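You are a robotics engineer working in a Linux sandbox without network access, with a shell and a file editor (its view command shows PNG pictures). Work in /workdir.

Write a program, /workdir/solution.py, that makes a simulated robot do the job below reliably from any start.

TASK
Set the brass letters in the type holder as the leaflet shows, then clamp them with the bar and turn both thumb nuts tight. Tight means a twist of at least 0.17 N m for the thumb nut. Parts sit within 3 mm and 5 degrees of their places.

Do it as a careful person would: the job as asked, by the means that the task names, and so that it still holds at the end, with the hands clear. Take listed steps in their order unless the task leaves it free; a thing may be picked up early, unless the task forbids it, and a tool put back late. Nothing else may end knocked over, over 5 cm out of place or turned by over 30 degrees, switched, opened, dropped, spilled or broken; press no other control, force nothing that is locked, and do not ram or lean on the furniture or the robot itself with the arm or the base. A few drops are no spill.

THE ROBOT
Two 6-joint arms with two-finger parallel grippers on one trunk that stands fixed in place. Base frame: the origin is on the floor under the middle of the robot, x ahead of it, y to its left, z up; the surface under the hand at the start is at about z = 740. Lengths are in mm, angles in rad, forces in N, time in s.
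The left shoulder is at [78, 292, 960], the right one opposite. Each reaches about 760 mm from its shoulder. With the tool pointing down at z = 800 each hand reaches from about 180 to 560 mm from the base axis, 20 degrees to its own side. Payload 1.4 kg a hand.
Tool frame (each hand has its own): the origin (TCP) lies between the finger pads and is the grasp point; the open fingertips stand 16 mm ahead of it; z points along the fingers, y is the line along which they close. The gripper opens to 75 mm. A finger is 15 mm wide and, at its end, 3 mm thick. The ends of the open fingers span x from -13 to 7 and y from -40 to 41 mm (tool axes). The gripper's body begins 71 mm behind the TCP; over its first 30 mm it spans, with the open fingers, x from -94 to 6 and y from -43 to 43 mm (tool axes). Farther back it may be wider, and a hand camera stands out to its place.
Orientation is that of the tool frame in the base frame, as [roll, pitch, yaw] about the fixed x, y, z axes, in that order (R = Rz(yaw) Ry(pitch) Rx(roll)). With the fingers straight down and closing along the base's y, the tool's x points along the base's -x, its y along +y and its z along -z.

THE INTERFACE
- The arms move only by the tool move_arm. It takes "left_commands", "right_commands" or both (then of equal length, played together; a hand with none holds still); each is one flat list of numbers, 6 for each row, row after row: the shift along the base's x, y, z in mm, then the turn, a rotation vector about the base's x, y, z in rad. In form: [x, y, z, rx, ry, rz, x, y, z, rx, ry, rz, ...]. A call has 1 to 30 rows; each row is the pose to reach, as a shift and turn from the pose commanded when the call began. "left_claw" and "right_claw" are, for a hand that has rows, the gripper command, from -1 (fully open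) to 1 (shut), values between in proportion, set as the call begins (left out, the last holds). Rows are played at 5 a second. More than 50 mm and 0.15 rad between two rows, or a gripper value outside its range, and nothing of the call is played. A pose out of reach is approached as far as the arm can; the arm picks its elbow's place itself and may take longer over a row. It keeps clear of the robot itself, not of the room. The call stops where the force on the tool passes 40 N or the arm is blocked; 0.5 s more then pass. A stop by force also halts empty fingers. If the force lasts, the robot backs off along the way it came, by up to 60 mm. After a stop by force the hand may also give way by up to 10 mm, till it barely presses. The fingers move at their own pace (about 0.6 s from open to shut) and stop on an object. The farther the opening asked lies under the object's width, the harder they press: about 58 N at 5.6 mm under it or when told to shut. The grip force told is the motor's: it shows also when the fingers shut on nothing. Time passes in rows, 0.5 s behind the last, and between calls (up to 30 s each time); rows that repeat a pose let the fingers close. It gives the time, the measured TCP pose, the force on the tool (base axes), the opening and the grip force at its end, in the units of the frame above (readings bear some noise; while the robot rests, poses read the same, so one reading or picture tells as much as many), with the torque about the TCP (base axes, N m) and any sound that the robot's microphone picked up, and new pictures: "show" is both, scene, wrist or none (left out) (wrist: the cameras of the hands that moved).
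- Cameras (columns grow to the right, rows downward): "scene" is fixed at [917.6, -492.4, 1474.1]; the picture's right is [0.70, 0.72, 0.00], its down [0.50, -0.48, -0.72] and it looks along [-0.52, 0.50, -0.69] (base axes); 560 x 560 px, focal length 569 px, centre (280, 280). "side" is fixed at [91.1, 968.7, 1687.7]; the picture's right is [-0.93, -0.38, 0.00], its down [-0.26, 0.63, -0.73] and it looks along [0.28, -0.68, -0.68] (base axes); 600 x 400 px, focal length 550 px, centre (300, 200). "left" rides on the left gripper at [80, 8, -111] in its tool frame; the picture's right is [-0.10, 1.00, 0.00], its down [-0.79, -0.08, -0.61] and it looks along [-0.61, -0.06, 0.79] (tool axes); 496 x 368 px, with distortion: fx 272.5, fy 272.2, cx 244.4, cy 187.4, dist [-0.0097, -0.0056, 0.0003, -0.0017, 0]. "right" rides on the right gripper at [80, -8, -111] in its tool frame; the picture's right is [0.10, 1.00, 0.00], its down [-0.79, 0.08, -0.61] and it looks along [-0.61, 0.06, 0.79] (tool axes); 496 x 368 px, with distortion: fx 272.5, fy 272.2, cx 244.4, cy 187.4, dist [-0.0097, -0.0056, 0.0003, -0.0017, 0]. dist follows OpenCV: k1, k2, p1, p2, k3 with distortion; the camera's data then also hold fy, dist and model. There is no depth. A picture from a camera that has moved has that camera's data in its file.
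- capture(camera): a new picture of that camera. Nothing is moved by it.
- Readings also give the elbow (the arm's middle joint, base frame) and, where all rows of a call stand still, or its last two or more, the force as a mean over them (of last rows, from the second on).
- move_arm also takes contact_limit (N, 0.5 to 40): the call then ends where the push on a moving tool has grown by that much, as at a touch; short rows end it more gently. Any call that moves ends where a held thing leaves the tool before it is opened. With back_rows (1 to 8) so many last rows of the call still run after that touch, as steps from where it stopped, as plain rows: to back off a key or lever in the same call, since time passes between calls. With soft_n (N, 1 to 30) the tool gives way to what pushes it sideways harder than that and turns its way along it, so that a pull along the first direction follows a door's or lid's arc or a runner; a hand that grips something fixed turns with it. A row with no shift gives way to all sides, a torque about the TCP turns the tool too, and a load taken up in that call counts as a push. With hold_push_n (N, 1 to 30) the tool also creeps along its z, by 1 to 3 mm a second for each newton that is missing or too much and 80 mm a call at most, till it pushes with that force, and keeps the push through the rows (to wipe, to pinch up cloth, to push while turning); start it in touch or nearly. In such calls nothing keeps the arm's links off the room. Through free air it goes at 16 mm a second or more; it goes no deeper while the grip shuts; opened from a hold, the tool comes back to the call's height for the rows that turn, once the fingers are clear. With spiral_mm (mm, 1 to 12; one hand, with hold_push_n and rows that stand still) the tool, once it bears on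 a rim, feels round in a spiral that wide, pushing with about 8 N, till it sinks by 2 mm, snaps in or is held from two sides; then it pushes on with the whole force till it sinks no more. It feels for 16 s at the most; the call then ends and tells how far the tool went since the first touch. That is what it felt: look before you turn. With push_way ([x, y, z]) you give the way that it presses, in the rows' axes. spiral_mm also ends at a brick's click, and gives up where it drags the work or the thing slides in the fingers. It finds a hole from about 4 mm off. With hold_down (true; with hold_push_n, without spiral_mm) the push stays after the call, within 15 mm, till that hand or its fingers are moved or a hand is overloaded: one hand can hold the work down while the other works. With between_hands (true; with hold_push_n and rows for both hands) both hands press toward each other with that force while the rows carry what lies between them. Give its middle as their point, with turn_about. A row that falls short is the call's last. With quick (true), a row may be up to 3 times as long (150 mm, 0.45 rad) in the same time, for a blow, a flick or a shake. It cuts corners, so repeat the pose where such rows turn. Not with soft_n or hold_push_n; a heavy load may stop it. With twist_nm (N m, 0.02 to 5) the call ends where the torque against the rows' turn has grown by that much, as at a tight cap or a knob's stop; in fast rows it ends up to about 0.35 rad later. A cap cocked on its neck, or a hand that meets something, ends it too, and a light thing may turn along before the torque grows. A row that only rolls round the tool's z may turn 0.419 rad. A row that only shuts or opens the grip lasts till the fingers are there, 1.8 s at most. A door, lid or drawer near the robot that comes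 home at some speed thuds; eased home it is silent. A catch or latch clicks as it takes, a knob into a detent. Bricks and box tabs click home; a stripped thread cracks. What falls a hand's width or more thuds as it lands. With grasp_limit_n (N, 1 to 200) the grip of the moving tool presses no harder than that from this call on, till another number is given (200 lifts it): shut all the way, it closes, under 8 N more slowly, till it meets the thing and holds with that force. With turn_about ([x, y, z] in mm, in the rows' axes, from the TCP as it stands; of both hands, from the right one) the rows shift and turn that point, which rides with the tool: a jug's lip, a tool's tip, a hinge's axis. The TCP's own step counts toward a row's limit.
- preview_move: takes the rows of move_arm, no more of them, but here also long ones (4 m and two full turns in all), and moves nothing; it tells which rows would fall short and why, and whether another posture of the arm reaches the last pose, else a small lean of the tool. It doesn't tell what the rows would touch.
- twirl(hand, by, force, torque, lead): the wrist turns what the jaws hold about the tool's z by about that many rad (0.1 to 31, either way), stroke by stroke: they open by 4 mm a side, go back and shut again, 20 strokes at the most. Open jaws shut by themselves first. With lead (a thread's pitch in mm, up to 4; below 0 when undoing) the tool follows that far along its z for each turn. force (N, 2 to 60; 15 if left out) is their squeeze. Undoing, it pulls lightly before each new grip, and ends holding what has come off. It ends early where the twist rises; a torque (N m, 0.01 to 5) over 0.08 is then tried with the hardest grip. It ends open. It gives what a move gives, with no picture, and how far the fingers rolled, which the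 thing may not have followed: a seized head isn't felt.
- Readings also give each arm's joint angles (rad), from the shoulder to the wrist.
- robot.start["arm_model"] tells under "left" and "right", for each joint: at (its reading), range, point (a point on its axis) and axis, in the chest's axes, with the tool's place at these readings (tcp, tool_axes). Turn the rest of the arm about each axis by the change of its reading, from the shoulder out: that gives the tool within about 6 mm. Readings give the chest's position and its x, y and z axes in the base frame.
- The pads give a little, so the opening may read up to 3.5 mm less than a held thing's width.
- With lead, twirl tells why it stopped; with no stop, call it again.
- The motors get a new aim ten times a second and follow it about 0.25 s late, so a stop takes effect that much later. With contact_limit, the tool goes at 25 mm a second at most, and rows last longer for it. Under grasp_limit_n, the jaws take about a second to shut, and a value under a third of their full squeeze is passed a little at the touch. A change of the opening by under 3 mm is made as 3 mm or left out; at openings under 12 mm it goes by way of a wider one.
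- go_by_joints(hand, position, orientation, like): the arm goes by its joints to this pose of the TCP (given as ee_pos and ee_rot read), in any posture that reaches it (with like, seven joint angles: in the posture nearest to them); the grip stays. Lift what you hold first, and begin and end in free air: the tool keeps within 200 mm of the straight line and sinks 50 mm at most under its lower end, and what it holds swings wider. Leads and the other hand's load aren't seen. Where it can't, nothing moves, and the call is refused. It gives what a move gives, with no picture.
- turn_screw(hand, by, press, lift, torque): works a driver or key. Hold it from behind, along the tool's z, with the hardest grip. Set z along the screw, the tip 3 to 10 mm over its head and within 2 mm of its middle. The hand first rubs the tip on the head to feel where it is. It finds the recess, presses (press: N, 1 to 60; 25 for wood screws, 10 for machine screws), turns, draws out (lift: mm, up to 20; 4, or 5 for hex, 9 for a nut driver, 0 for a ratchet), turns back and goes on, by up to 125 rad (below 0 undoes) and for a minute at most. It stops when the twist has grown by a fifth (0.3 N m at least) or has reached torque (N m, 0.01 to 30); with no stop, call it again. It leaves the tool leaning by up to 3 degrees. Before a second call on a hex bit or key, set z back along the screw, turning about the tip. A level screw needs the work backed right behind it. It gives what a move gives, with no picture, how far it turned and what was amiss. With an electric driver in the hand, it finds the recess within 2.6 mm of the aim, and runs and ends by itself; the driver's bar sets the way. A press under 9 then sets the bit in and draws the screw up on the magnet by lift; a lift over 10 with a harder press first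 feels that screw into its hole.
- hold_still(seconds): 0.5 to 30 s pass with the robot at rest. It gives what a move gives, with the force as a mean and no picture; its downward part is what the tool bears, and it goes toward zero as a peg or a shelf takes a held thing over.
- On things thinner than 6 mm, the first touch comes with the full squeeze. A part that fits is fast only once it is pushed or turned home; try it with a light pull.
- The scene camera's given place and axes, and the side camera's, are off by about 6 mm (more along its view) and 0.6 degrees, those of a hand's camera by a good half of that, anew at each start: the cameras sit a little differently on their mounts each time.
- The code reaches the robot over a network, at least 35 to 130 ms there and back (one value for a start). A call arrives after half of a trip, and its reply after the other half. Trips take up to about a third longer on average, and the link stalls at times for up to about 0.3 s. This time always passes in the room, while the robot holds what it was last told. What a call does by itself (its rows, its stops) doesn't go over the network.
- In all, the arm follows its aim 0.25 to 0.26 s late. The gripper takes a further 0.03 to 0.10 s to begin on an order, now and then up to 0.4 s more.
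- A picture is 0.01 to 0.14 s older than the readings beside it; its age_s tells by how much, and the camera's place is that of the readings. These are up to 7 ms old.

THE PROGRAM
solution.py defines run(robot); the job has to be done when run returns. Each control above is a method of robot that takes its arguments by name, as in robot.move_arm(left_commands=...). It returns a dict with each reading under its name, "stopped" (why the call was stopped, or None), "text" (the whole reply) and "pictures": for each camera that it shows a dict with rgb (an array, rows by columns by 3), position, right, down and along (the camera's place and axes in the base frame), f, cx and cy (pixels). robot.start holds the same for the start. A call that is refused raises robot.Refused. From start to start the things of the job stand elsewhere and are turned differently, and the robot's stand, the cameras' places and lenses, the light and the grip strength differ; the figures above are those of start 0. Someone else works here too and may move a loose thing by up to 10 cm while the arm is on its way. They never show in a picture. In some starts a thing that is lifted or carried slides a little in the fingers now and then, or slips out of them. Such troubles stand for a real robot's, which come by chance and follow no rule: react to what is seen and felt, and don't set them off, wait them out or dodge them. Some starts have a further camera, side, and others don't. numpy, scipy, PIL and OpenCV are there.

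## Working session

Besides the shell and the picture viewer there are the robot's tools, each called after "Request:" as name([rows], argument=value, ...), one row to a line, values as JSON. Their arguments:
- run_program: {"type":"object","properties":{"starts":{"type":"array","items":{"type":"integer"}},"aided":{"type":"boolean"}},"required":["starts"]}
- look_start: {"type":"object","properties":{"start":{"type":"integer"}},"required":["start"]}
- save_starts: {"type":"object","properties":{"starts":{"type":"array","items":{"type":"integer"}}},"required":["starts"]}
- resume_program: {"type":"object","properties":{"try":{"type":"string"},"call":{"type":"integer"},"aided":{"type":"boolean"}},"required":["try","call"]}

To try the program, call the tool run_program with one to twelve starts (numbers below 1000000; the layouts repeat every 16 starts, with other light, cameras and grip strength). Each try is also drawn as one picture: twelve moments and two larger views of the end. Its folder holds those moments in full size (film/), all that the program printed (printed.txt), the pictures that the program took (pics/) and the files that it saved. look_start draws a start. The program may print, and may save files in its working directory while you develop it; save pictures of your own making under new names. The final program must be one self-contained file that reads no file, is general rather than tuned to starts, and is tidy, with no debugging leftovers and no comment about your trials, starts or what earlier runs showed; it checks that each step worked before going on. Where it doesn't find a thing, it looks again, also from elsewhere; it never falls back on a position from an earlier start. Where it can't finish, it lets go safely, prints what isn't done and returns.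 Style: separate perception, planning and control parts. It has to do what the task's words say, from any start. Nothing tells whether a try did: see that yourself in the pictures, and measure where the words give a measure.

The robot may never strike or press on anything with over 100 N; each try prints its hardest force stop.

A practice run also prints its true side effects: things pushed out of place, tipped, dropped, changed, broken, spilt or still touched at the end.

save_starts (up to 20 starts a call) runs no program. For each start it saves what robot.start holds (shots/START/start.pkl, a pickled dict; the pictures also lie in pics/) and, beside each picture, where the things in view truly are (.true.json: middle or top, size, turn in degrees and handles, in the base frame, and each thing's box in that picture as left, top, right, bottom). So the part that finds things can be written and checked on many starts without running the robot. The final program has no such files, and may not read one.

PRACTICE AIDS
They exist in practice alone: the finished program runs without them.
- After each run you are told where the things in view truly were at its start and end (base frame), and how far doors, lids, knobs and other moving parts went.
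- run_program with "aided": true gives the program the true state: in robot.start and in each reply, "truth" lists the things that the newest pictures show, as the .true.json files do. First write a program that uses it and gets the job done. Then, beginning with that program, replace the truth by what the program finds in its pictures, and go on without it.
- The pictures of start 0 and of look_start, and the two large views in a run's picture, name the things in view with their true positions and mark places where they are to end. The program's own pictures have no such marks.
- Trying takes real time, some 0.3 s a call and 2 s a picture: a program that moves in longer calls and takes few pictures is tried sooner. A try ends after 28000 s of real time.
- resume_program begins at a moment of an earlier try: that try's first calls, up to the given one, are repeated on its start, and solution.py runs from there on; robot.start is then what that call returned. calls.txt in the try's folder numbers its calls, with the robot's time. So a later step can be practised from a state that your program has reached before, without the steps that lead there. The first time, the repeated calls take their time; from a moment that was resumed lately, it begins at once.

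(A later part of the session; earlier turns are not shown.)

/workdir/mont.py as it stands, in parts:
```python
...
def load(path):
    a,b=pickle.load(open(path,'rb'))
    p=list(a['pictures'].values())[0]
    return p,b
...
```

```bash
cd /workdir && head -60 runs/017_start3/printed.txt | cut -c1-330; python - <<'E'
import pickle
D=pickle.load(open('/workdir/runs/007_start1/data.pkl','rb'))
print(type(D),len(D))
x=D[1] if isinstance(D,(list,tuple)) else D
def show(x,d=0):
    if isinstance(x,dict):
        print(' '*d,{k:(type(v).__name__) for k,v in x.items()})
    elif isinstance(x,(list,tuple)):
        print(' '*d,type(x).__name__,len(x))
        for y in x[:3]:
            if d<4:show(y,d+2)
    else:print(' '*d,type(x))
show(x)
E
```

```text
survey 183.4 151.35267972946167 [ 376.7  -15.8   -0.   314.7  273.8   -0.   339.7 -305.4   -0. ] [array([1.2, 1.2, 1.3, 1.3, 1.2, 1.4]), array([1.2, 1.1, 1.1, 1.2, 1.2, 1.2])]
L(283,209,763) I?(306,121,750 t96) F(348,209,763) A(303,258,763) R(399,216,763) A(282,324,763) E(450,248,763) E(375,352,763) O(425,316,763) E(544,244,755) P(217,274,763) L(210,226,763) bar(338,-381,759) R(375,-231,763) nut(250,-301,753) nut(459,-309,763) R(242,-444,755) T(181,-299,755) V(181,-249,755)
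O left True cost 1.2 w 18.0 from [424.7 316.3 762.8] to [395.8 -75.9 746. ] t183
   look #37 l t195 n48 jump [-1.6 -1.  -0. ]
     opening 17.2
  !! the left arm finds no way there
   look #38 l t206 n46 jump [-2.2 -1.2 -0.1] held [-1.2  0.2  1.2 -0.1 -0.1  0.2] f0.96 o0.83
   look #39 l t215 n89 jump [-0.2 -2.3 -0.4] held [ 0.1 -0.  -0.1 -0.1 -0.1 -0. ] f0.88 o0.86
   look #40 l t224 n67 jump [ 1.1 -2.1 -0.1]
O left True cost 1.2 w 18.0 from [372.3 280.  762.8] to [395.8 -75.9 746. ] t224
   look #41 l t227 n74 jump [ 0.4 -2.1 -0.3]
     opening 17.2
   look #42 l t240 n181 jump [ 0.3 -2.4  0.5] held [ 0.8  0.   1.6 -0.2  0.5  0.1] f0.84 o0.91
     brought  [ 0.3  4.7 45.9] [  0.5 -10.1   0.4] F [-0.7  0.1 -0.7] op 17.2 
     hover    [ 1.1  6.3 15.5] [ 0.2 -9.9  0.4] F [ 0.7 -0.7 -0.6] op 17.2 
   look #43 l t248 n170 jump [ 1.4 -2.6  1.2] held [ 0.3  0.2 -0.9 -0.3 -0.6  0. ] f0.85 o0.84
     seen     [ 2.7  4.2 17.5] [ -0.6 -10.3   0.5] F [ 0.7 -0.7 -0.6] op 17.2 
     edge     [-0.7  7.   8.5] [ 0.2 -9.7  0.2] F [-1.7  1.5 -2.4] op 17.2 
     in       [-1.4  4.6  3.7] [-0.1 -3.5 -0.1] F [-0.7  0.1 -1.7] op 17.2 
     slid     [-2.5 -2.   4.9] [-0.  -0.4 -0.2] F [-1.3  3.4 -1.8] op 17.2 
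     pressed  [-3.6 -1.8  0.3] [-0.2  0.2 -0.2] F [0.6 1.7 0.4] op 17.2 
   look #44 l t263 n187 jump [ 2.6 -1.3  0.6]
     final    [-0.  -1.7  0. ] [ 0. -0. -1.] F [-1.7  0.6 -1. ] op 27.2 (True, array([ 0.1, -1. ,  0.7]))
R right True cost 1.2 w 18.0 from [ 374.5 -230.7  762.8] to [396.3 -55.4 746. ] t263
   look #45 r t275 n125 jump [-1.   1.6  0.8]
     opening 17.2
   look #46 r t287 n151 jump [-1.   1.7 -0.2] held [ 0.6 -0.2 -0.3  0.  -0.5 -0.3] f0.95 o0.80
     brought  [-1.4  5.5 44.9] [ 0.3 -9.7  0.3] F [-0.7 -0.8 -1.3] op 17.2 
     hover    [ 1.8  5.5 17.7] [-0.  -9.8 -0.2] F [-0.4 -0.5 -1.1] op 17.2 
   look #47 r t289 n142 jump [-0.3  0.9  1. ] held [ 0.1 -0.  -0.1  0.   0.1 -0.1] f0.95 o0.29
     seen     [ 1.5  6.2 18.9] [-0.2 -9.9 -0.2] F [-0.4 -0.5 -1.1] op 17.2 
     edge     [ 2.8  5.9 11.5] [  0.1 -10.1  -0.2] F [ 0.6  0.9 -0.3] op 17.2 
     in       [1.4 6.9 3.9] [ 0.1 -3.7  0.3] F [-0.5 -0.5 -1. ] op 17.2 
     slid     [ 1.2 -1.8  3.9] [-0.6 -0.1 -0.2] F [ 0.3  2.3 -0.4] op 17.2 
     pressed  [ 1.1 -1.7  0.6] [-0.6  0.  -0.1] F [1.2 2.9 1.7] op 17.2 
   look #48 r t304 n165 jump [-0.7  0.6  0.1]
     final    [ 1.1 -1.7  0.6] [-0.6  0.  -0.1] F [ 1.4  0.3 -0.7] op 27.2 (False, array([ 1.1, -1.7,  0.6]))
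R right True cost 1.2 w 18.0 from [ 242.3 -443.9  754.8] to [396.7 -35.4 746. ] t304
   look #49 r t313 n38 jump [-0.5  1.  -0.8]
     opening 17.2
   look #50 r t329 n157 jump [0.2 0.7 0. ] held [ 1.3 -0.2 -0.4 -0.  -0.7 -0.1] f0.96 o0.78
     brought  [ 0.5  5.9 47.1] [ 0.9 -9.8 -0.6] F [ 0.3  1.1 -0.4] op 17.2 
     hover    [-0.4  5.3 15.7] [-0.1 -9.9 -0. ] F [-0.1  0.3 -1.5] op 17.2 
   look #51 r t337 n146 jump [-1.8  1.8  1.2] held [-0.1 -0.   0.1  0.  -0.  -0.1] f0.94 o0.31
     seen     [-2.2  7.1 16.8] [-0.  -9.9  0.4] F [-0.1  0.3 -1.5] op 17.2 
     edge     [-1.  5. 13.] [-0.1 -9.7  0.2] F [-0.7 -0.3  1.3] op 17.2 
     in       [-0.3  6.3 11.4] [-0.1 -3.1 -0.1] F [-0.5 -0.7  2.6] op 17.2 
     shake    [ 0.1  6.3 11.6] [ 0.1 -3.3 -0.1] F [-0.2 -0.9  3. ] op 17.2 
     shake    [ 0.1  6.5 11.6] [ 0.3 -3.4 -0. ] F [-0.3  0.   2.5] op 17.2 
  !! the R does not go into its slot
   look #52 r t351 n189 jump [-0.6  0.8 -0.2] held [-0.   0.  -0.1  0.1 -0.   0.1] f0.99 o0.81
   look #53 r t354 n212 jump [-0.5  0.1  1.6] held [ 0.4  0.1 -0.6 -0.1  0.3  0.2] f0.92 o0.91
   look #54 r t363 n201 jump [-1.2  0.9  0.3]
R left True cost 1.2 w 18.0 from [398.9 215.6 762.8] to [396.7 -35.4 746. ] t363
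   look #55 l t378 n59 jump [-0.7 -0.6  0.1]
     opening 17.2
   look #56 l t393 n180 jump [-0.3 -3.  -0.2] held [-1.9 -0.2  1.8  0.2  0.1 -0.2] f0.93 o0.50
     brought  [-1.1  2.  45.4] [-0.  -9.7  0.2] F [-0.4  1.1 -1.3] op 17.2 
     hover    [-0.4  6.5 15.9] [ 0.2 -9.8 -0.2] F [-0.9  0.4 -1.1] op 17.2 
   look #57 l t401 n176 jump [ 1.7 -2.5  0.9] held [ 0.3 -0.1  0.   0.1  0.6  0.1] f0.91 o0.97
<class 'tuple'> 2
 list 72
   {'side': 'str', 'pic': 'dict', 'r': 'dict', 'qc': 'ndarray', 'q0': 'ndarray', 'dith': 'int'}
   {'side': 'str', 'pic': 'dict', 'r': 'dict', 'qc': 'ndarray', 'q0': 'ndarray', 'dith': 'int'}
   {'side': 'str', 'pic': 'dict', 'r': 'dict', 'qc': 'ndarray', 'q0': 'ndarray', 'dith': 'int'}
```

```bash
cd /workdir && wc -l src/*.py dev/*.py && cat src/10_base.py src/20_kit.py src/25_shape.py
```

```text
   157 src/10_base.py
    98 src/20_kit.py
   113 src/25_shape.py
   369 src/30_view.py
   190 src/35_fit.py
   306 src/45_world.py
    83 src/50_space.py
    49 src/55_route.py
   162 src/60_grasp.py
   171 src/70_hand.py
   167 src/80_skills.py
   116 src/85_work.py
    69 dev/base.py
     9 dev/ed.py
    35 dev/geo.py
    45 dev/lib.py
    36 dev/rec.py
  2175 total
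"""Sets the brass letters in the type holder, lays the clamp bar and tightens both thumb nuts.

Parts: geometry and knowledge of the kit, perception, planning, control, and the job itself.
Lengths are in mm, angles in rad, forces in N. Poses are 4 x 4 matrices in the base frame.
"""
from collections import Counter
from copy import copy
from dataclasses import dataclass, field
from functools import lru_cache

import cv2
import numpy as np
from scipy.ndimage import map_coordinates
from scipy.spatial.transform import Rotation

# ======================================================================================
# Geometry
# ======================================================================================

DEG = np.pi / 180
X, Y, Z = np.eye(3)


def pose(at=(0, 0, 0), turn=(0, 0, 0)):
    """Pose (or a stack of poses) from a position and a rotation vector."""
    at, turn = np.broadcast_arrays(np.asarray(at, float), np.asarray(turn, float))
    out = np.zeros(at.shape[:-1] + (4, 4))
    out[..., :3, :3] = Rotation.from_rotvec(turn.reshape(-1, 3).copy()).as_matrix().reshape(at.shape + (3,))
    out[..., :3, 3] = at
    out[..., 3, 3] = 1
    return out


def spin(axis, angle):
    return pose(turn=np.multiply.outer(angle, axis))


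def inv(a):
    return np.linalg.inv(a)


def carry(a, points):
    """Points of a frame, given in the frame in which its pose is given."""
    points = np.asarray(points, float)
    moved = points @ np.swapaxes(a[..., :3, :3], -1, -2)
    return moved + (a[..., None, :3, 3] if points.ndim > 1 else a[..., :3, 3])


def nudge(a, step):
    """Shift a pose by step[:3] and turn it about its own origin by step[3:] (outer axes)."""
    step = np.asarray(step, float)
    out = pose(turn=step[..., 3:]) @ a
    out[..., :3, 3] = a[..., :3, 3] + step[..., :3]
    return out


def shifted(a, shift):
    return pose(shift) @ a


def gap(a, b):
    """The step that nudges pose b onto pose a."""
    turn = a[..., :3, :3] @ np.swapaxes(b[..., :3, :3], -1, -2)
    vector = Rotation.from_matrix(turn.reshape(-1, 3, 3)).as_rotvec().reshape(turn.shape[:-1])
    return np.concatenate([a[..., :3, 3] - b[..., :3, 3], vector], -1)


def norm(v):
    return np.linalg.norm(v, axis=-1)


def unit(v):
    return v / (norm(v)[..., None] + 1e-12)


def heading(v):
    return np.arctan2(v[..., 1], v[..., 0])


def grid(*axes):
    return np.stack(np.meshgrid(*axes, indexing="ij"), -1).reshape(-1, len(axes)).astype(float)


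def lever(offset):
    """Matrices that give the motion of points at these offsets for a step of their body."""
    offset = np.asarray(offset, float)
    turned = np.swapaxes(np.cross(np.eye(3), offset[..., None, :]), -1, -2)
    return np.concatenate([np.broadcast_to(np.eye(3), turned.shape), turned], -1)


def pointing_down(at, yaw=0.0, pitch=0.0):
    """A tool pose: fingers down, turned by yaw, then leaning away from the camera by pitch."""
    return pose(at) @ spin(Z, yaw) @ spin(Y, np.pi - np.asarray(pitch))


class Chain:
    """Kinematics of one arm: a turning base, three links in a plane and a two-axis wrist."""

    LINKS = np.array([[20.0, 0, 0], [0, 0, 264], [-60, 0, 245], [0, 0, 74]])
    TOOL = np.array([44.1, 0, 166.3])
    MASSES = np.array([0.7, 1.2, 0.95, 0.85, 0.4])  # kg at shoulder, elbow, wrist, its centre, tool

    def __init__(self, start, side):
        model = start["arm_model"][side]
        chest = np.array(start["chest position"], float)
        self.base = chest + [*model["point"][0][:2], model["point"][1][2]]
        self.limits = np.array(model["range"], float)[[0, 1, 3, 4, 5, 6]]
        self.limits[0] = -2.2, 2.2
        self.limits[4] -= np.pi / 2

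    def frames(self, q):
        """Tool pose, and a point on the axis and the axis of each joint."""
        q = np.asarray(q, float)
        frame = pose(self.base) @ spin(Z, q[..., 0])
        points, axes = [frame[..., :3, 3]], [frame[..., :3, 2]]
        for joint, (link, axis) in enumerate(zip([*self.LINKS, 0 * Z], [Y, Y, Y, X, Z]), 1):
            frame = frame @ pose(link, np.multiply.outer(q[..., joint], axis))
            points.append(frame[..., :3, 3])
            axes.append(frame[..., :3, :3] @ axis)
        return frame @ pose(self.TOOL), np.stack(points, -2), np.stack(axes, -2)

    def tool(self, q):
        return self.frames(q)[0]

    def mechanics(self, q):
        """Tool pose, Jacobian, and the torques (N m) that the arm's weight puts on its joints."""
        tool, points, axes = self.frames(q)
        reach = tool[..., None, :3, 3] - points
        jacobian = np.swapaxes(np.concatenate([np.cross(axes, reach), axes], -1), -1, -2)
        spots = np.concatenate([points[..., 1:5, :], carry(tool, [[-35, 0, -85]])], -2)
        arms = np.cross(axes[..., None, :], spots[..., None, :, :] - points[..., None, :])[..., 2]
        borne = np.arange(5) >= np.array([0, 0, 1, 2, 3, 4])[:, None]
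        return tool, jacobian, -0.00981 * (arms * borne) @ self.MASSES

    def joints(self, tool):
        """Joint angles for tool poses; NaN where the arm is too short."""
        wrist = carry(tool, -self.TOOL) - self.base
        q1 = heading(wrist)
        rest = (spin(Z, -q1) @ tool)[..., :3, :3]
        pitch = np.arctan2(rest[..., 0, 2], rest[..., 2, 2]) % (2 * np.pi)
        q5 = -np.arcsin(np.clip(rest[..., 1, 2], -1, 1))
        q6 = np.arctan2(rest[..., 1, 0], rest[..., 1, 1])
        links = self.LINKS[:, 2] + 1j * self.LINKS[:, 0]
        span = wrist[..., 2] + 1j * norm(wrist[..., :2]) - links[0] - links[3] * np.exp(1j * pitch)
        upper, fore = abs(links[1]), abs(links[2])
        cosine = (abs(span) ** 2 - upper ** 2 - fore ** 2) / (2 * upper * fore)
        bend = np.arccos(np.where(abs(cosine) < 1, cosine, np.nan))
        q2 = np.angle(span) - np.angle(upper + fore * np.exp(1j * bend))
        q3 = bend - np.angle(links[2])
        return np.stack([q1, q2, q3, pitch - q2 - q3, q5, q6], -1)

    def slack(self, q):
        """How far the joints are from their stops and the elbow from being stretched."""
        room = np.minimum(q - self.limits[:, 0], self.limits[:, 1] - q).min(-1)
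        return np.nan_to_num(room, nan=-1.0)


# ======================================================================================
# What is known of the hand, the kit and the leaflet
# ======================================================================================

SIDES = ("left", "right")
OPEN = 75.0
TIP = 16.0  # the fingertips stand this far ahead of the TCP
FLARE = ((-62, -50, -36, -22, -10, 0, 8, 16), (-92, -68, -50, -36, -25, -16, -10, -6.5))  # far edge: z, x
TABLE, FELT = 740.0, 748.0

# The holder's frame lies under its middle; x points from the red stripe to the far slot.
HOLDER_HALF = (43.0, 135.0)
FLOOR, RAIL, SPINE, STUD_TOP = 6.0, 16.0, 17.0, 37.0
SLOT_INNER, SLOT_OUTER = 8.5, 32.3
STRIPE = (-40.7, -34.5, 125.5)
STUD_Y = 112.5
FELT_HALF, TRAY_HALF = (139.0, 104.0), (145.0, 110.0)

# The leaflet: each word runs from -y to +y in its slot, glyph tops toward +x.
ROWS = (("ORRAVEL", 1, 70.2), ("ATELIER", -1, 63.8))  # word, side of the spine, half length

# Kinds of edges: the change of colour on going outward across them.
DARK, LIGHT, BLUE, RED, BRASS, STEEL = range(6)
EDGE_COLOURS = np.array([[1 / 3, 1 / 3, 1 / 3], [-1 / 3, -1 / 3, -1 / 3], [0.5, 0, -0.5], [-0.5, 0.5, 0]], np.float32)


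@dataclass
class Outline:
    """Points on the edges of a body, each with the edge's direction, outward side and kind."""

    points: np.ndarray
    along: np.ndarray
    outward: np.ndarray
    kind: np.ndarray

    @staticmethod
    def of(edges, spacing):
        rows = []
        for a, b, outward, kind in edges:
            a, b = np.array(a, float), np.array(b, float)
            count = max(1, int(norm(b - a) / spacing))
            for t in (np.arange(count) + 0.75) / (count + 0.5):
                rows.append([*(a + t * (b - a)), *unit(b - a), *outward, kind])
        rows = np.array(rows).reshape(-1, 10)
        return Outline(rows[:, :3], rows[:, 3:6], rows[:, 6:9], rows[:, 9].astype(int))

    def at(self, place):
        turn = place[:3, :3].T
        return Outline(carry(place, self.points), self.along @ turn, self.outward @ turn, self.kind)

    def __getitem__(self, keep):
        return Outline(self.points[keep], self.along[keep], self.outward[keep], self.kind[keep])


def rectangle(x0, x1, half_y, z, kind):
    return [((x0, -half_y, z), (x0, half_y, z), -X, kind), ((x1, -half_y, z), (x1, half_y, z), X, kind),
            ((x0, -half_y, z), (x1, -half_y, z), -Y, kind), ((x0, half_y, z), (x1, half_y, z), Y, kind)]


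def holder_outline():
    edges = rectangle(*STRIPE, RAIL, RED)
    x, y = HOLDER_HALF
    for _, s, half in ROWS:
        inner, outer = s * SLOT_INNER, s * SLOT_OUTER
        edges.append(((s * x, -y, RAIL), (s * x, y, RAIL), s * X, DARK))
        edges.append(((outer, -half, RAIL), (outer, half, RAIL), -s * X, LIGHT))
        edges.append(((inner, -half, SPINE), (inner, half, SPINE), s * X, LIGHT))
        for end in (1, -1):
            edges.append(((inner, end * y, RAIL), (s * x, end * y, RAIL), end * Y, DARK))
            edges.append(((inner, end * half, RAIL), (outer, end * half, RAIL), -end * Y, LIGHT))
    return Outline.of(edges, 4.0)


TRAY_OUTLINE = Outline.of(rectangle(-FELT_HALF[0], *FELT_HALF, FELT - TABLE, BLUE), 6.0)
FIXTURE_OUTLINES = (holder_outline(), TRAY_OUTLINE, TRAY_OUTLINE)  # holder, left tray, right tray


def finger_outline(opening):
    """The edges of both fingertips that the hand's own camera sees against the background."""
    edges, y = [], opening / 2
    for s in (1, -1):
        edges += [((7, s * (y + 2.55), 14.5), (7, s * (y + 5.17), 0), s * Y, DARK),
                  ((5, s * (y + 0.23), 15.5), (-7, s * (y + 0.4), 15.5), -s * Y, DARK),
                  ((5.8, s * (y + 0.5), TIP), (5.8, s * (y + 1.3), TIP), X, DARK),
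                  ((5.8, s * (y + 0.9), TIP), (5.8, s * (y + 1.7), TIP), X, DARK)]
    return Outline.of(edges, 1.0)


def hand_solids(opening):
    """Convex pieces that cover what the hand hides from its camera (tool frame)."""
    solids = [grid([-96, 8], [-45, 45], [-69, -101])]
    for s in (1, -1):
        y = opening / 2
        for levels in (((16, -7, 3), (-6, -22, 8)), ((-6, -22, 8), (-45, -58, 20)), ((-45, -58, 20), (-76, -96, 32))):
            solids.append(np.vstack([grid([7, x], [s * y, s * (y + thick)], [z]) for z, x, thick in levels]))
    return solids


# A block's frame lies under the middle of its foot; x points to the glyph's top, z to its face.
WIDTHS = dict(A=21.0, E=18.0, F=17.0, I=13.0, L=17.0, O=21.0, P=19.0, R=20.0, T=19.0, V=22.0)
FOOT_DEPTH, FOOT_HEIGHT, BODY_DEPTH, BODY_HEIGHT, TYPE_HEIGHT = 22.0, 9.0, 18.0, 29.5, 31.0
NUT_RADIUS, NUT_HEIGHT, NUT_BORE = 12.0, 10.0, 2.8
WEIGHTS = dict(nut=0.4, bar=3.3)
BAR_HALF, BAR_HEIGHT, BAR_BORE = (10.5, 130.0), 8.0, 3.8

# The glyphs as they stand on the blocks, mirrored: strokes (left, right, bottom, top, slant) ...
STROKES = dict(
    A=[(-7.8, -3.7, -7, 7, 6), (6.1, 7.7, -7, 7, -6), (-8.5, -1.5, -7, -5.8, 0), (3.6, 8.4, -7, -5.8, 0),
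       (-2.5, 4.5, -2.4, -1.1, 0)],
    E=[(1.5, 5.4, -7, 7, 0), (-5.8, 7.1, 5.6, 7, 0), (-6.5, 7.1, -7, -5.6, 0), (-3, 1.6, -0.6, 0.8, 0),
       (-3.8, -2.5, -2.1, 2.2, 0), (-5.9, -4.5, 3.3, 7, 0), (-6.6, -4.8, -7, -3, -0.7)],
    F=[(0.7, 4.5, -7, 7, 0), (-6.2, 6.2, 5.6, 7, 0), (-1.6, 6.2, -7, -5.7, 0), (-3.2, 1.4, -1.1, 0.3, 0),
       (-4.3, -2.8, -2.7, 1.9, 0), (-6.2, -4.7, 3.3, 7, 0)],
    I=[(-2.3, 2.3, -7, 7, 0), (-4.7, 4.7, 5.8, 7, 0), (-4.7, 4.7, -7, -5.8, 0)],
    L=[(1.4, 5, -7, 7, 0), (-0.6, 6.6, 5.8, 7, 0), (-6, 6.6, -7, -5.6, 0), (-5.7, -4.1, -7, -2.9, -0.9)],
    O=[],
    P=[(1.3, 5.6, -7, 7, 0), (-0.6, 7.4, 5.7, 7, 0), (-1.3, 7.4, -7, -5.7, 0), (-0.6, 2.9, -1.4, 0, 0)],
    R=[(2.6, 6.4, -7, 7, 0), (0, 8, 5.6, 7, 0), (0.9, 8, -7, -5.8, 0), (-7.3, -3.2, -7, -0.7, 4.7),
       (-8, -4, -7, -5.8, 0), (0, 3, -1.2, 0.2, 0)],
    T=[(-2, 2, -7, 7, 0), (-7.8, 7.8, 5.6, 7, 0), (-4.4, 4.4, -7, -5.8, 0), (-7.8, -6.2, 3, 7, 0), (6.2, 7.8, 3, 7, 0)],
    V=[(-0.9, 1.1, -7, 7, -7), (-1.5, 2.9, -3.8, 7, 5.4), (-0.9, 1.3, -7, -3.8, 1.6), (-8.9, -3.9, 5.8, 7, 0),
       (1.9, 8.9, 5.8, 7, 0)])
# ... and bowls (middle, outer radii, inner radii, right end).
BOWLS = dict(O=((0, 0), (8.9, 7), (4.6, 5.8), 9), P=((-0.6, 2.8), (6.9, 4.2), (2.3, 2.9), 0),
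             R=((0.3, 2.8), (5.9, 4.2), (2, 2.7), 0.6))


GRAIN, SHEET = 0.25, 56  # faces are drawn with cells this size, this many to each side
CELL = 3 * GRAIN  # and are compared with pictures on a grid this fine


@lru_cache(maxsize=None)
def ink(kind):
    """The bright parts of a face, drawn over its x and y."""
    fine = (np.arange(5 * (2 * SHEET + 1)) - 5 * SHEET - 2) * GRAIN / 5
    v, u = np.meshgrid(fine, -fine, indexing="ij")
    bright = np.hypot(u, v) > NUT_BORE if kind == "nut" else np.zeros(u.shape, bool)
    for left, right, bottom, top, slant in STROKES.get(kind, ()):
        across = u - slant * (v - bottom) / (top - bottom)
        bright |= (across > left) & (across < right) & (v > bottom) & (v < top)
    if kind in BOWLS:
        middle, outer, inner, end = BOWLS[kind]
        offset = np.dstack([u, v]) - middle
        bright |= (norm(offset / outer) < 1) & (norm(offset / inner) > 1) & (u < end)
    return cv2.resize(bright.astype(np.float32), (2 * SHEET + 1,) * 2, interpolation=cv2.INTER_AREA)


class Shape:
    """A prism: a counter-clockwise profile in a frame's x-y plane, drawn out along its z."""

    def __init__(self, profile, frame, low, high, boxes, convex=False):
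        self.boxes = [(np.array(a, float), np.array(b, float)) for a, b in boxes]
        ring = np.c_[profile, np.zeros(len(profile))]
        ahead, before = np.roll(ring, -1, 0), np.roll(ring, 1, 0)
        rows = []
        for point, following, previous in zip(ring, ahead, before):
            normal, last = np.cross(unit(following - point), Z), np.cross(unit(point - previous), Z)
            edges = [(point + z * Z, following + z * Z, normal, s * Z) for z, s in ((low, -1), (high, 1))]
            if np.cross(last, normal)[2] > 0:
                edges.append((point + low * Z, point + high * Z, last, normal))
            for a, b, first, second in edges:
                count = max(1, int(norm(b - a) / 2))
                rows += [[a + t * (b - a), unit(b - a), first, second] for t in (np.arange(count) + 0.7) / (count + 0.4)]
        self.points, self.along, self.first, self.second = np.moveaxis(np.array(rows) @ frame[:3, :3].T, 1, 0)
        self.corners = carry(frame, np.vstack([ring + low * Z, ring + high * Z]))
        self.pieces = [self.corners] if convex else [grid(*zip(a, b)) for a, b in self.boxes]
        self.middle = (self.corners.min(0) + self.corners.max(0)) / 2


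def block_shape(width):
    foot, body, y = FOOT_DEPTH / 2, BODY_DEPTH / 2, width / 2
    half = [(foot, 0), (foot, FOOT_HEIGHT), (body, FOOT_HEIGHT), (body, BODY_HEIGHT)]
    boxes = [((-foot, -y, 0), (foot, y, FOOT_HEIGHT)), ((-body, -y, 0), (body, y, BODY_HEIGHT))]
    return Shape(half + [(-x, z) for x, z in half[::-1]], spin(X, np.pi / 2), -y, y, boxes)


def round_shape(radius, height):
    angles = np.arange(20) * np.pi / 10
    spans = [(radius * np.cos(a), radius * np.sin(a)) for a in np.array([22, 45, 68]) * DEG]
    boxes = [((-x, -y, 0), (x, y, height)) for x, y in np.multiply(spans, 1.07)]
    return Shape(radius * np.c_[np.cos(angles), np.sin(angles)], np.eye(4), 0, height, boxes, convex=True)


SHAPES = {letter: block_shape(width) for letter, width in WIDTHS.items()}
SHAPES["nut"] = round_shape(NUT_RADIUS, NUT_HEIGHT)
SHAPES["lump"] = round_shape(19.0, 26.0)  # brass that is not yet known for what it is
SHAPES["bar"] = Shape(np.multiply([(1, -1), (1, 1), (-1, 1), (-1, -1)], BAR_HALF), np.eye(4), 0, BAR_HEIGHT,
                      [((-BAR_HALF[0], -BAR_HALF[1], 0), (*BAR_HALF, BAR_HEIGHT))])


def bar_outline():
    """The edges of the bar's top and of its holes."""
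    edges = rectangle(-BAR_HALF[0], *BAR_HALF, BAR_HEIGHT, STEEL)
    ring = carry(spin(Z, np.arange(11) * np.pi / 5), BAR_BORE * X)
    for centre in ((0, -STUD_Y, BAR_HEIGHT), (0, STUD_Y, BAR_HEIGHT)):
        edges += [(a + centre, b + centre, -unit(a + b), LIGHT) for a, b in zip(ring, ring[1:])]
    return Outline.of(edges, 3.0)


BAR_OUTLINE = bar_outline()
LEAN = np.pi / 2 + np.arctan((FOOT_DEPTH - BODY_DEPTH) / 2 / (BODY_HEIGHT - FOOT_HEIGHT))
RESTS = pose(turn=[0 * X, np.pi / 2 * X, -np.pi / 2 * X, LEAN * Y, -LEAN * Y, np.pi * X])  # upright, lying, on its face


def resting(kind, turn, at, ground):
    """The pose of a part that is turned like this, has its middle over a point and touches the ground."""
    low = carry(turn, SHAPES[kind].corners)[..., 2].min(-1)
    shift = np.asarray(at, float) * (1, 1, 0) - carry(turn, SHAPES[kind].middle) * (1, 1, 0)
    return shifted(turn, shift + np.multiply.outer(ground - low, Z))
```

```bash
cd /workdir && cat src/70_hand.py src/80_skills.py
```

```text
# ======================================================================================
# Control: one arm with soft, sticking joints
# ======================================================================================


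class Interrupted(Exception):
    """A step did not go as meant; the job looks at things anew."""


class Hand:
    """Moves one arm along joint paths, making up for its friction, and takes its pictures."""

    STIFFNESS = np.array([80.0, 80, 80, 10, 10, 10])  # N m / rad
    SAG = np.array([0, -0.17, -0.18, 0, 0, 0]) * DEG
    SWAY = np.array([1, 1, -1, 1, 1, 1])

    def __init__(self, robot, side, chain, calibration):
        self.robot, self.side, self.chain, self.calibration = robot, side, chain, calibration
        self.read(robot.start)
        self.aim = chain.tool(self.q)  # the pose last commanded, as far as it is known
        self.aim_known = False
        self.stickiness = np.ones(6)
        self.lash = np.zeros(6)
        self.bias = np.eye(4)  # from the calibrated pose to the one last seen; good nearby only
        self.held, self.hold, self.width = None, np.eye(4), 0.0  # a part, its pose in the tool, its width

    def read(self, reply):
        get = lambda name: np.array(reply[f"{self.side}_{name}"], float)
        self.q = self.chain.joints(pose(get("ee_pos"), Rotation.from_euler("xyz", get("ee_rot")).as_rotvec()))
        self.opening = float(get("opening"))
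        self.reply = reply

    @property
    def tool(self):
        return self.bias @ self.calibration.tool(self.side, self.q, self.lash)

    def joints(self, tool):
        return self.calibration.joints(self.side, inv(self.bias) @ tool)

    def can_take(self, tools):
        return bool((self.chain.slack(self.joints(tools)) > 0.025).all())

    def balls(self, opening=None):
        """The hand and what it holds."""
        balls = hand_points(max(self.opening, opening or 0))
        if self.held is None:
            return balls
        points = carry(self.hold, SHAPES[self.held.kind].points[::5])
        return np.vstack([balls, np.c_[points, np.zeros(len(points))]])

    def friction(self, q):
        """How far each joint trails its command before it moves."""
        usual = np.broadcast_to([0.42, 0.25, 0.85, 0.78, 0.9, 0.7], np.shape(q)).copy()
        usual[..., 1] += 0.112 * abs(self.chain.mechanics(q)[2][..., 1])
        return usual * DEG * self.stickiness

    def lean(self, q, force=(0, 0, 0), torque=(0, 0, 0)):
        """How far the command must lie from q to bear the load and exert this force and torque."""
        load = WEIGHTS.get(self.held.kind, 0.9) if self.held else 0.0
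        wrench = np.r_[(np.asarray(force, float) + load * Z) / 1000, torque]
        return self.SAG + wrench @ self.chain.mechanics(q)[1] / self.STIFFNESS

    def _rows(self, tools):
        return [float(value) for value in gap(tools, self.aim).ravel()]

    def reaches(self, path):
        """Whether the robot would follow this joint path without meeting itself."""
        some = np.linspace(0, len(path) - 1, min(len(path), 30)).round().astype(int)
        try:
            reply = self.robot.preview_move(**{f"{self.side}_commands": self._rows(self.chain.tool(path[some]))})
        except self.robot.Refused:
            return False
        return "every row is in reach" in reply["text"]

    def play(self, commands, opening=None, **options):
        """Command these joint angles, one a row."""
        commands = np.clip(commands, self.chain.limits[:, 0] + 0.003, self.chain.limits[:, 1] - 0.003)
        tools, last = [], self.aim
        for tool in self.chain.tool(commands):
            step = gap(tool, last)
            count = int(max(norm(step[:3]) / 48, norm(step[3:]) / 0.145)) + 1
            tools += [nudge(last, step * (k + 1) / count) for k in range(count)]
            last = tool
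        if opening is not None:
            options[f"{self.side}_claw"] = float(np.clip(1 - 2 * opening / OPEN, -1, 1))
        for part in np.array_split(np.array(tools), (len(tools) + 29) // 30):
            self.read(self.robot.move_arm(**{f"{self.side}_commands": self._rows(part)}, **options))
            self.aim = part[-1]
            trouble = self.reply["stopped"] or next((text for text in ("out of reach", "short") if text in self.reply["text"]), None)
            if trouble:
                self.aim, self.aim_known = self.chain.tool(self.q + self.SAG), False
                raise Interrupted(f"the {self.side} arm stopped: {trouble}")

    def glide(self, path, opening=None, force=(0, 0, 0), free=True):
        """Follow a joint path, a point a row, leading each joint by its friction."""
        path = np.asarray(path)
        steps = np.diff(np.vstack([self.q, path]), axis=0)
        ahead = steps + np.vstack([steps[1:], 0 * steps[:1]])
        way = np.clip(ahead / (0.12 * DEG), -1, 1)
        commands = path + self.lean(path[-1], force)
        led = commands + 0.85 * way * self.friction(path)
        self.play([*led, led[-1], led[-1], commands[-1]], opening)
        self.lash = np.where(abs(way[-1]) == 1, way[-1], self.lash)
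        if free and self.aim_known and len(path) > 2:
            steady = (abs(way[-3:].sum(0)) == 3) & (abs(steps[-3:].sum(0)) > 1.5 * DEG)
            behind = (path[-1] - self.q) * way[-1] / self.friction(self.q)
            self.stickiness = np.clip(self.stickiness + 0.15 * steady * np.clip(behind, -0.5, 0.5), 0.65, 1.5)

    def shaken(self, q, rows, high=1.55, low=0.7, joints=1.0):
        """Commands that rock the joints about q, ever less, so that friction lets them find it."""
        swing = np.linspace(high, low, rows) * (-1.0) ** (np.arange(rows) // 2)
        return [*(q + swing[:, None] * self.SWAY * joints * self.friction(q)), q]

    def settle(self, q, rows=12, free=True):
        """Come to rest at q, from nearby."""
        self.play(self.shaken(q + self.lean(q), rows))
        self.lash = np.zeros(6)
        if free:
            error = gap(self.chain.tool(self.q), self.chain.tool(q))
            self.aim = nudge(self.aim, error * (0.25 if self.aim_known else 1.0))

    def find_aim(self):
        """Learn, in free air, which pose the arm is commanded to."""
        while not self.aim_known:
            q = self.q
            self.settle(q, 20)
            self.aim_known = abs(self.q - q).max() < 0.6 * DEG

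    def line(self, goals, step=12.0):
        """Joint path of straight moves through true tool poses."""
        start, tools = self.tool, []
        for goal in np.reshape(goals, (-1, 4, 4)):
            whole = gap(goal, start)
            count = int(max(norm(whole[:3]) / step, norm(whole[3:]) * 250 / step)) + 1
            tools.append(nudge(start, np.outer(np.arange(1, count + 1) / count, whole)))
            start = goal
        if not self.can_take(np.concatenate(tools)):
            raise Interrupted(f"the {self.side} arm does not reach that far")
        return self.joints(np.concatenate(tools))

    def go(self, goals, step=12.0, force=(0, 0, 0), free=True):
        self.glide(self.line(goals, step), force=force, free=free)

    def arrive(self, goal, within):
        """Go to a pose in free air and come to rest close to it."""
        self.go(goal)
        for rows in (8, 14):
            error = gap(goal, self.tool)
            if norm(error[:3]) + 20 * norm(error[3:]) > within:
                self.settle(self.joints(goal), rows)

    def press(self, goal, force, rows=8, high=1.3):
        """Bear on what is in the way at a pose, with a force, shaking off the joints' friction."""
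        q = self.line(goal)[-1]
        self.play(self.shaken(q + self.lean(q, force), rows, high))

    def relax(self):
        """Stop bearing on anything."""
        self.play([self.q + self.lean(self.q)] * 2)

    def grip(self, opening, force=200.0, rows=2):
        """Open or shut the fingers while the arm holds still."""
        self.read(self.robot.move_arm(**{f"{self.side}_commands": [0.0] * 6 * rows, "grasp_limit_n": force,
                                         f"{self.side}_claw": float(np.clip(1 - 2 * opening / OPEN, -1, 1))}))

    def picture(self):
        picture = self.robot.capture(camera=self.side)["pictures"][self.side]
        self.q = self.chain.joints(camera_pose(picture) @ inv(self.calibration.mounts[self.side]))
        return picture


# ======================================================================================
# Control: going about and looking
# ======================================================================================


class Scout:
    """Moves the hands about the table, one at a time, and looks at things with them."""

    def __init__(self, robot):
        self.robot = robot
        self.world = World(robot.start)
        self.calibration = self.world.calibration
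        self.hands = {side: Hand(robot, side, self.world.chains[side], self.calibration) for side in SIDES}
        self.out = set(SIDES)  # hands that are not parked

    def travel(self, hand, goals, opening=None):
        """Go to the first of these joint goals that has a clear route. Tells whether one had."""
        if len(goals):
            for side in self.out - {hand.side}:
                self.park(self.hands[side])
            self.out.add(hand.side)
        return self._move(hand, goals, opening)

    def _move(self, hand, goals, opening=None):
        space, balls = self.world.space(), hand.balls(opening)
        for goal in goals[:12]:
            routes = plan_route(self.calibration, hand.side, space, balls, hand.q, goal)
            for path, _ in zip(routes, range(4)):
                if hand.reaches(path):
                    hand.bias = np.eye(4)
                    hand.glide(path, opening)
                    hand.find_aim()
                    return True
        return False

    def travel_to(self, hand, tool, opening=None):
        goal = self.calibration.joints(hand.side, tool)
        if not (hand.chain.slack(goal) > 0.025 and self.travel(hand, [goal], opening)):
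            raise Interrupted(f"the {hand.side} arm finds no way there")

    def park(self, hand):
        outward = np.sign(hand.chain.base[1])
        rests = [pointing_down((290, y * outward, 960), turn * outward) for y, turn in ((420, 0.4), (480, 0.7))]
        if not self._move(hand, hand.chain.joints(np.array(rests)), OPEN):
            raise Interrupted(f"the {hand.side} arm finds no way to its rest")
        self.out.discard(hand.side)

    def look(self, hand, observe=True):
        """Take a picture, and learn from it where the hand, what it holds and the things round it are."""
        view, held = View(hand.picture(), hand.side, hand.opening), hand.held
        covers = self.world.pieces() + (pieces_of(held.kind, hand.tool @ hand.hold) if held else [])
        view.support = self.calibration.locate(view, hand.q, hand.lash, covers)
        hand.bias = view.tool @ inv(self.calibration.tool(hand.side, hand.q, hand.lash))
        if held:
            held.pose = view.tool @ hand.hold
            view.held = self.world.find_held(view, held)
            if view.held:
                held.pose, hand.hold = view.held.pose, inv(view.tool) @ view.held.pose
            view.hidden |= view.paint(pieces_of(held.kind, held.pose), 4 if view.held else 16)
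        if observe:
            self.world.observe(view)
        return view

    def look_at(self, hand, target, distance, sight=-Z, yaw=None, observe=True):
        """Go where the camera sees a point and take a picture; None if this hand cannot."""
        goals = plan_vantage(self.calibration, hand.side, self.world.space(), hand.balls(OPEN), hand.q,
                             np.asarray(target, float), distance, unit(np.asarray(sight, float)), yaw)
        return self.look(hand, observe) if self.travel(hand, goals, OPEN) else None

    def nearest_hands(self, point):
        return sorted(self.hands.values(), key=lambda hand: norm(hand.chain.base - point) - 60 * (hand.side in self.out))

    def peek(self, point, distance, sight=-Z, yaw=None):
        """Look at a point with whichever hand can."""
        views = (self.look_at(hand, point, distance + more, sight, yaw) for more in (0, 60) for hand in self.nearest_hands(point))
        return next(filter(None, views), None)

    def inspect(self, thing):
        """Have one more close look at a thing whose face is unread: from above, or at one of its ends."""
        thing.looks += 1
        normal = thing.pose[:3, 2] * (1, 1, 0)
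        if norm(normal) < 0.5:
            normal = carry(spin(Z, 2.1 * thing.looks), -X) * (thing.looks > 1)
        elif thing.looks % 2 == 0:
            normal = -normal
        self.peek(thing.middle, 170, -normal - 0.9 * Z)

    def survey(self):
        """Calibrate both hands, find the fixtures and go over the trays."""
        for side in SIDES[::-1]:
            self.learn_fingers(self.hands[side], self.find_holder(self.hands[side]))
        self.calibration.anchor()
        for side in SIDES:
            views = self.scan_tray(self.hands[side])
            if side == "right":
                self.world.find_bar(views)
            for view in views[::-1]:
                self.world.observe(view)
            for _ in range(3):
                for thing in [thing for thing in self.world.things if not thing.read]:
                    if thing in self.world.things and not thing.read and thing.looks < 3:
                        self.inspect(thing)

    def find_holder(self, hand):
        """Find the holder by its red stripe, and calibrate this hand on it."""
        calibration, outward = self.calibration, np.sign(hand.chain.base[1])
        places = [np.array([x, y, TABLE]) for y in (-50, 150, -250) for x in (440, 540, 340)]
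        place = self.world.holder[:3, 3] if calibration.known[0] else places.pop(0)
        middle = (STRIPE[0] + STRIPE[1]) / 2
        for attempt in range(14):
            sight = unit(np.array([0.45, -(0.25, 0.1, 0.4)[attempt % 3] * outward, -1]))
            goals = plan_vantage(calibration, hand.side, self.world.space(), hand.balls(), hand.q,
                                 place - (10 + 15 * (attempt % 2)) * X, 370, sight, 0.0)
            stripe = None
            if self.travel(hand, goals):
                view = View(hand.picture(), hand.side, hand.opening)
                calibration.foresee(view, hand.q, hand.lash)
                stripe = find_stripe(view)
            if stripe is None:
                place = places[attempt % len(places)]
                continue
            ends = view.on_level(stripe[0], TABLE + RAIL)
            yaw = heading(ends[1] - ends[0]) - np.pi / 2
            place = carry(pose(ends.mean(0), yaw * Z), (-middle, 0, -RAIL))
            if stripe[1]:
                if not any(calibration.records.values()):
                    calibration.add_fixture(0, [*place[:2], yaw])
                hint = np.array([[middle, -STRIPE[2], RAIL], [middle, STRIPE[2], RAIL]]), stripe[0]
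                if calibration.locate(view, hand.q, hand.lash, hint=hint) > 150:
                    break
        else:
            raise Interrupted("the type holder was not found")
        views = [view]
        for y, distance, sight, yaw in ((0, 300, (0.5, -0.3, -1), 0), (20, 270, (0.2, -0.6, -1), -45),
                                        (0, 220, (0.1, -0.5, -1), -90), (70, 240, (0.5, -0.1, -1), -60),
                                        (60, 220, (0.6, -0.2, -1), 25), (90, 260, (0.3, 0, -1), -10)):
            views.append(self.look_at(hand, carry(self.world.holder, (0, y * outward, RAIL)), distance,
                                      np.multiply(sight, (1, outward, 1)), yaw * outward * DEG, False))
        return [view for view in views if view]

    def scan_tray(self, hand):
        """Pictures that cover the tray on this hand's side and the table round it."""
        calibration, outward = self.calibration, np.sign(hand.chain.base[1])
        index, views = 1 + SIDES.index(hand.side), []
        aside = lambda points: carry(inv(self.world.holder), points)[..., 1] * outward > HOLDER_HALF[1]
        for x, y, yaw in ((-30, 290, 0), (-100, 290, 20), (40, 290, -20), (-30, 400, 0), (-30, 220, 0)):
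            if calibration.known[index]:
                break
            views.append(self.look_at(hand, carry(self.world.holder, (x, y * outward, 0)), 400, -Z, yaw * outward * DEG, False))
            found, share = find_patch([view for view in views if view], is_blue, np.array(FELT_HALF), FELT, 4.0, aside)
            if share > 0.6:
                calibration.add_fixture(index, found)
                views[-1] = self.look(hand, False)
        if not calibration.known[index]:
            raise Interrupted(f"the {hand.side} tray was not found")
        for x, y in ((-150, -90), (-150, 90), (-20, 100), (120, 90), (120, -90), (-20, -90)):
            target = carry(calibration.fixture(index), (x, y * outward, 20))
            views.append(self.look_at(hand, target, 270, -Z, 0.0, False))
        return [view for view in views if view]

    def learn_fingers(self, hand, views):
        """The fingers stay dark while the background changes: fit the camera to their outline."""
        blend = copy(views[0])
        blend.rgb = np.percentile([view.rgb for view in views], 75, axis=0).astype(np.float32)
        return self.calibration.fit_fingers(blend)
```

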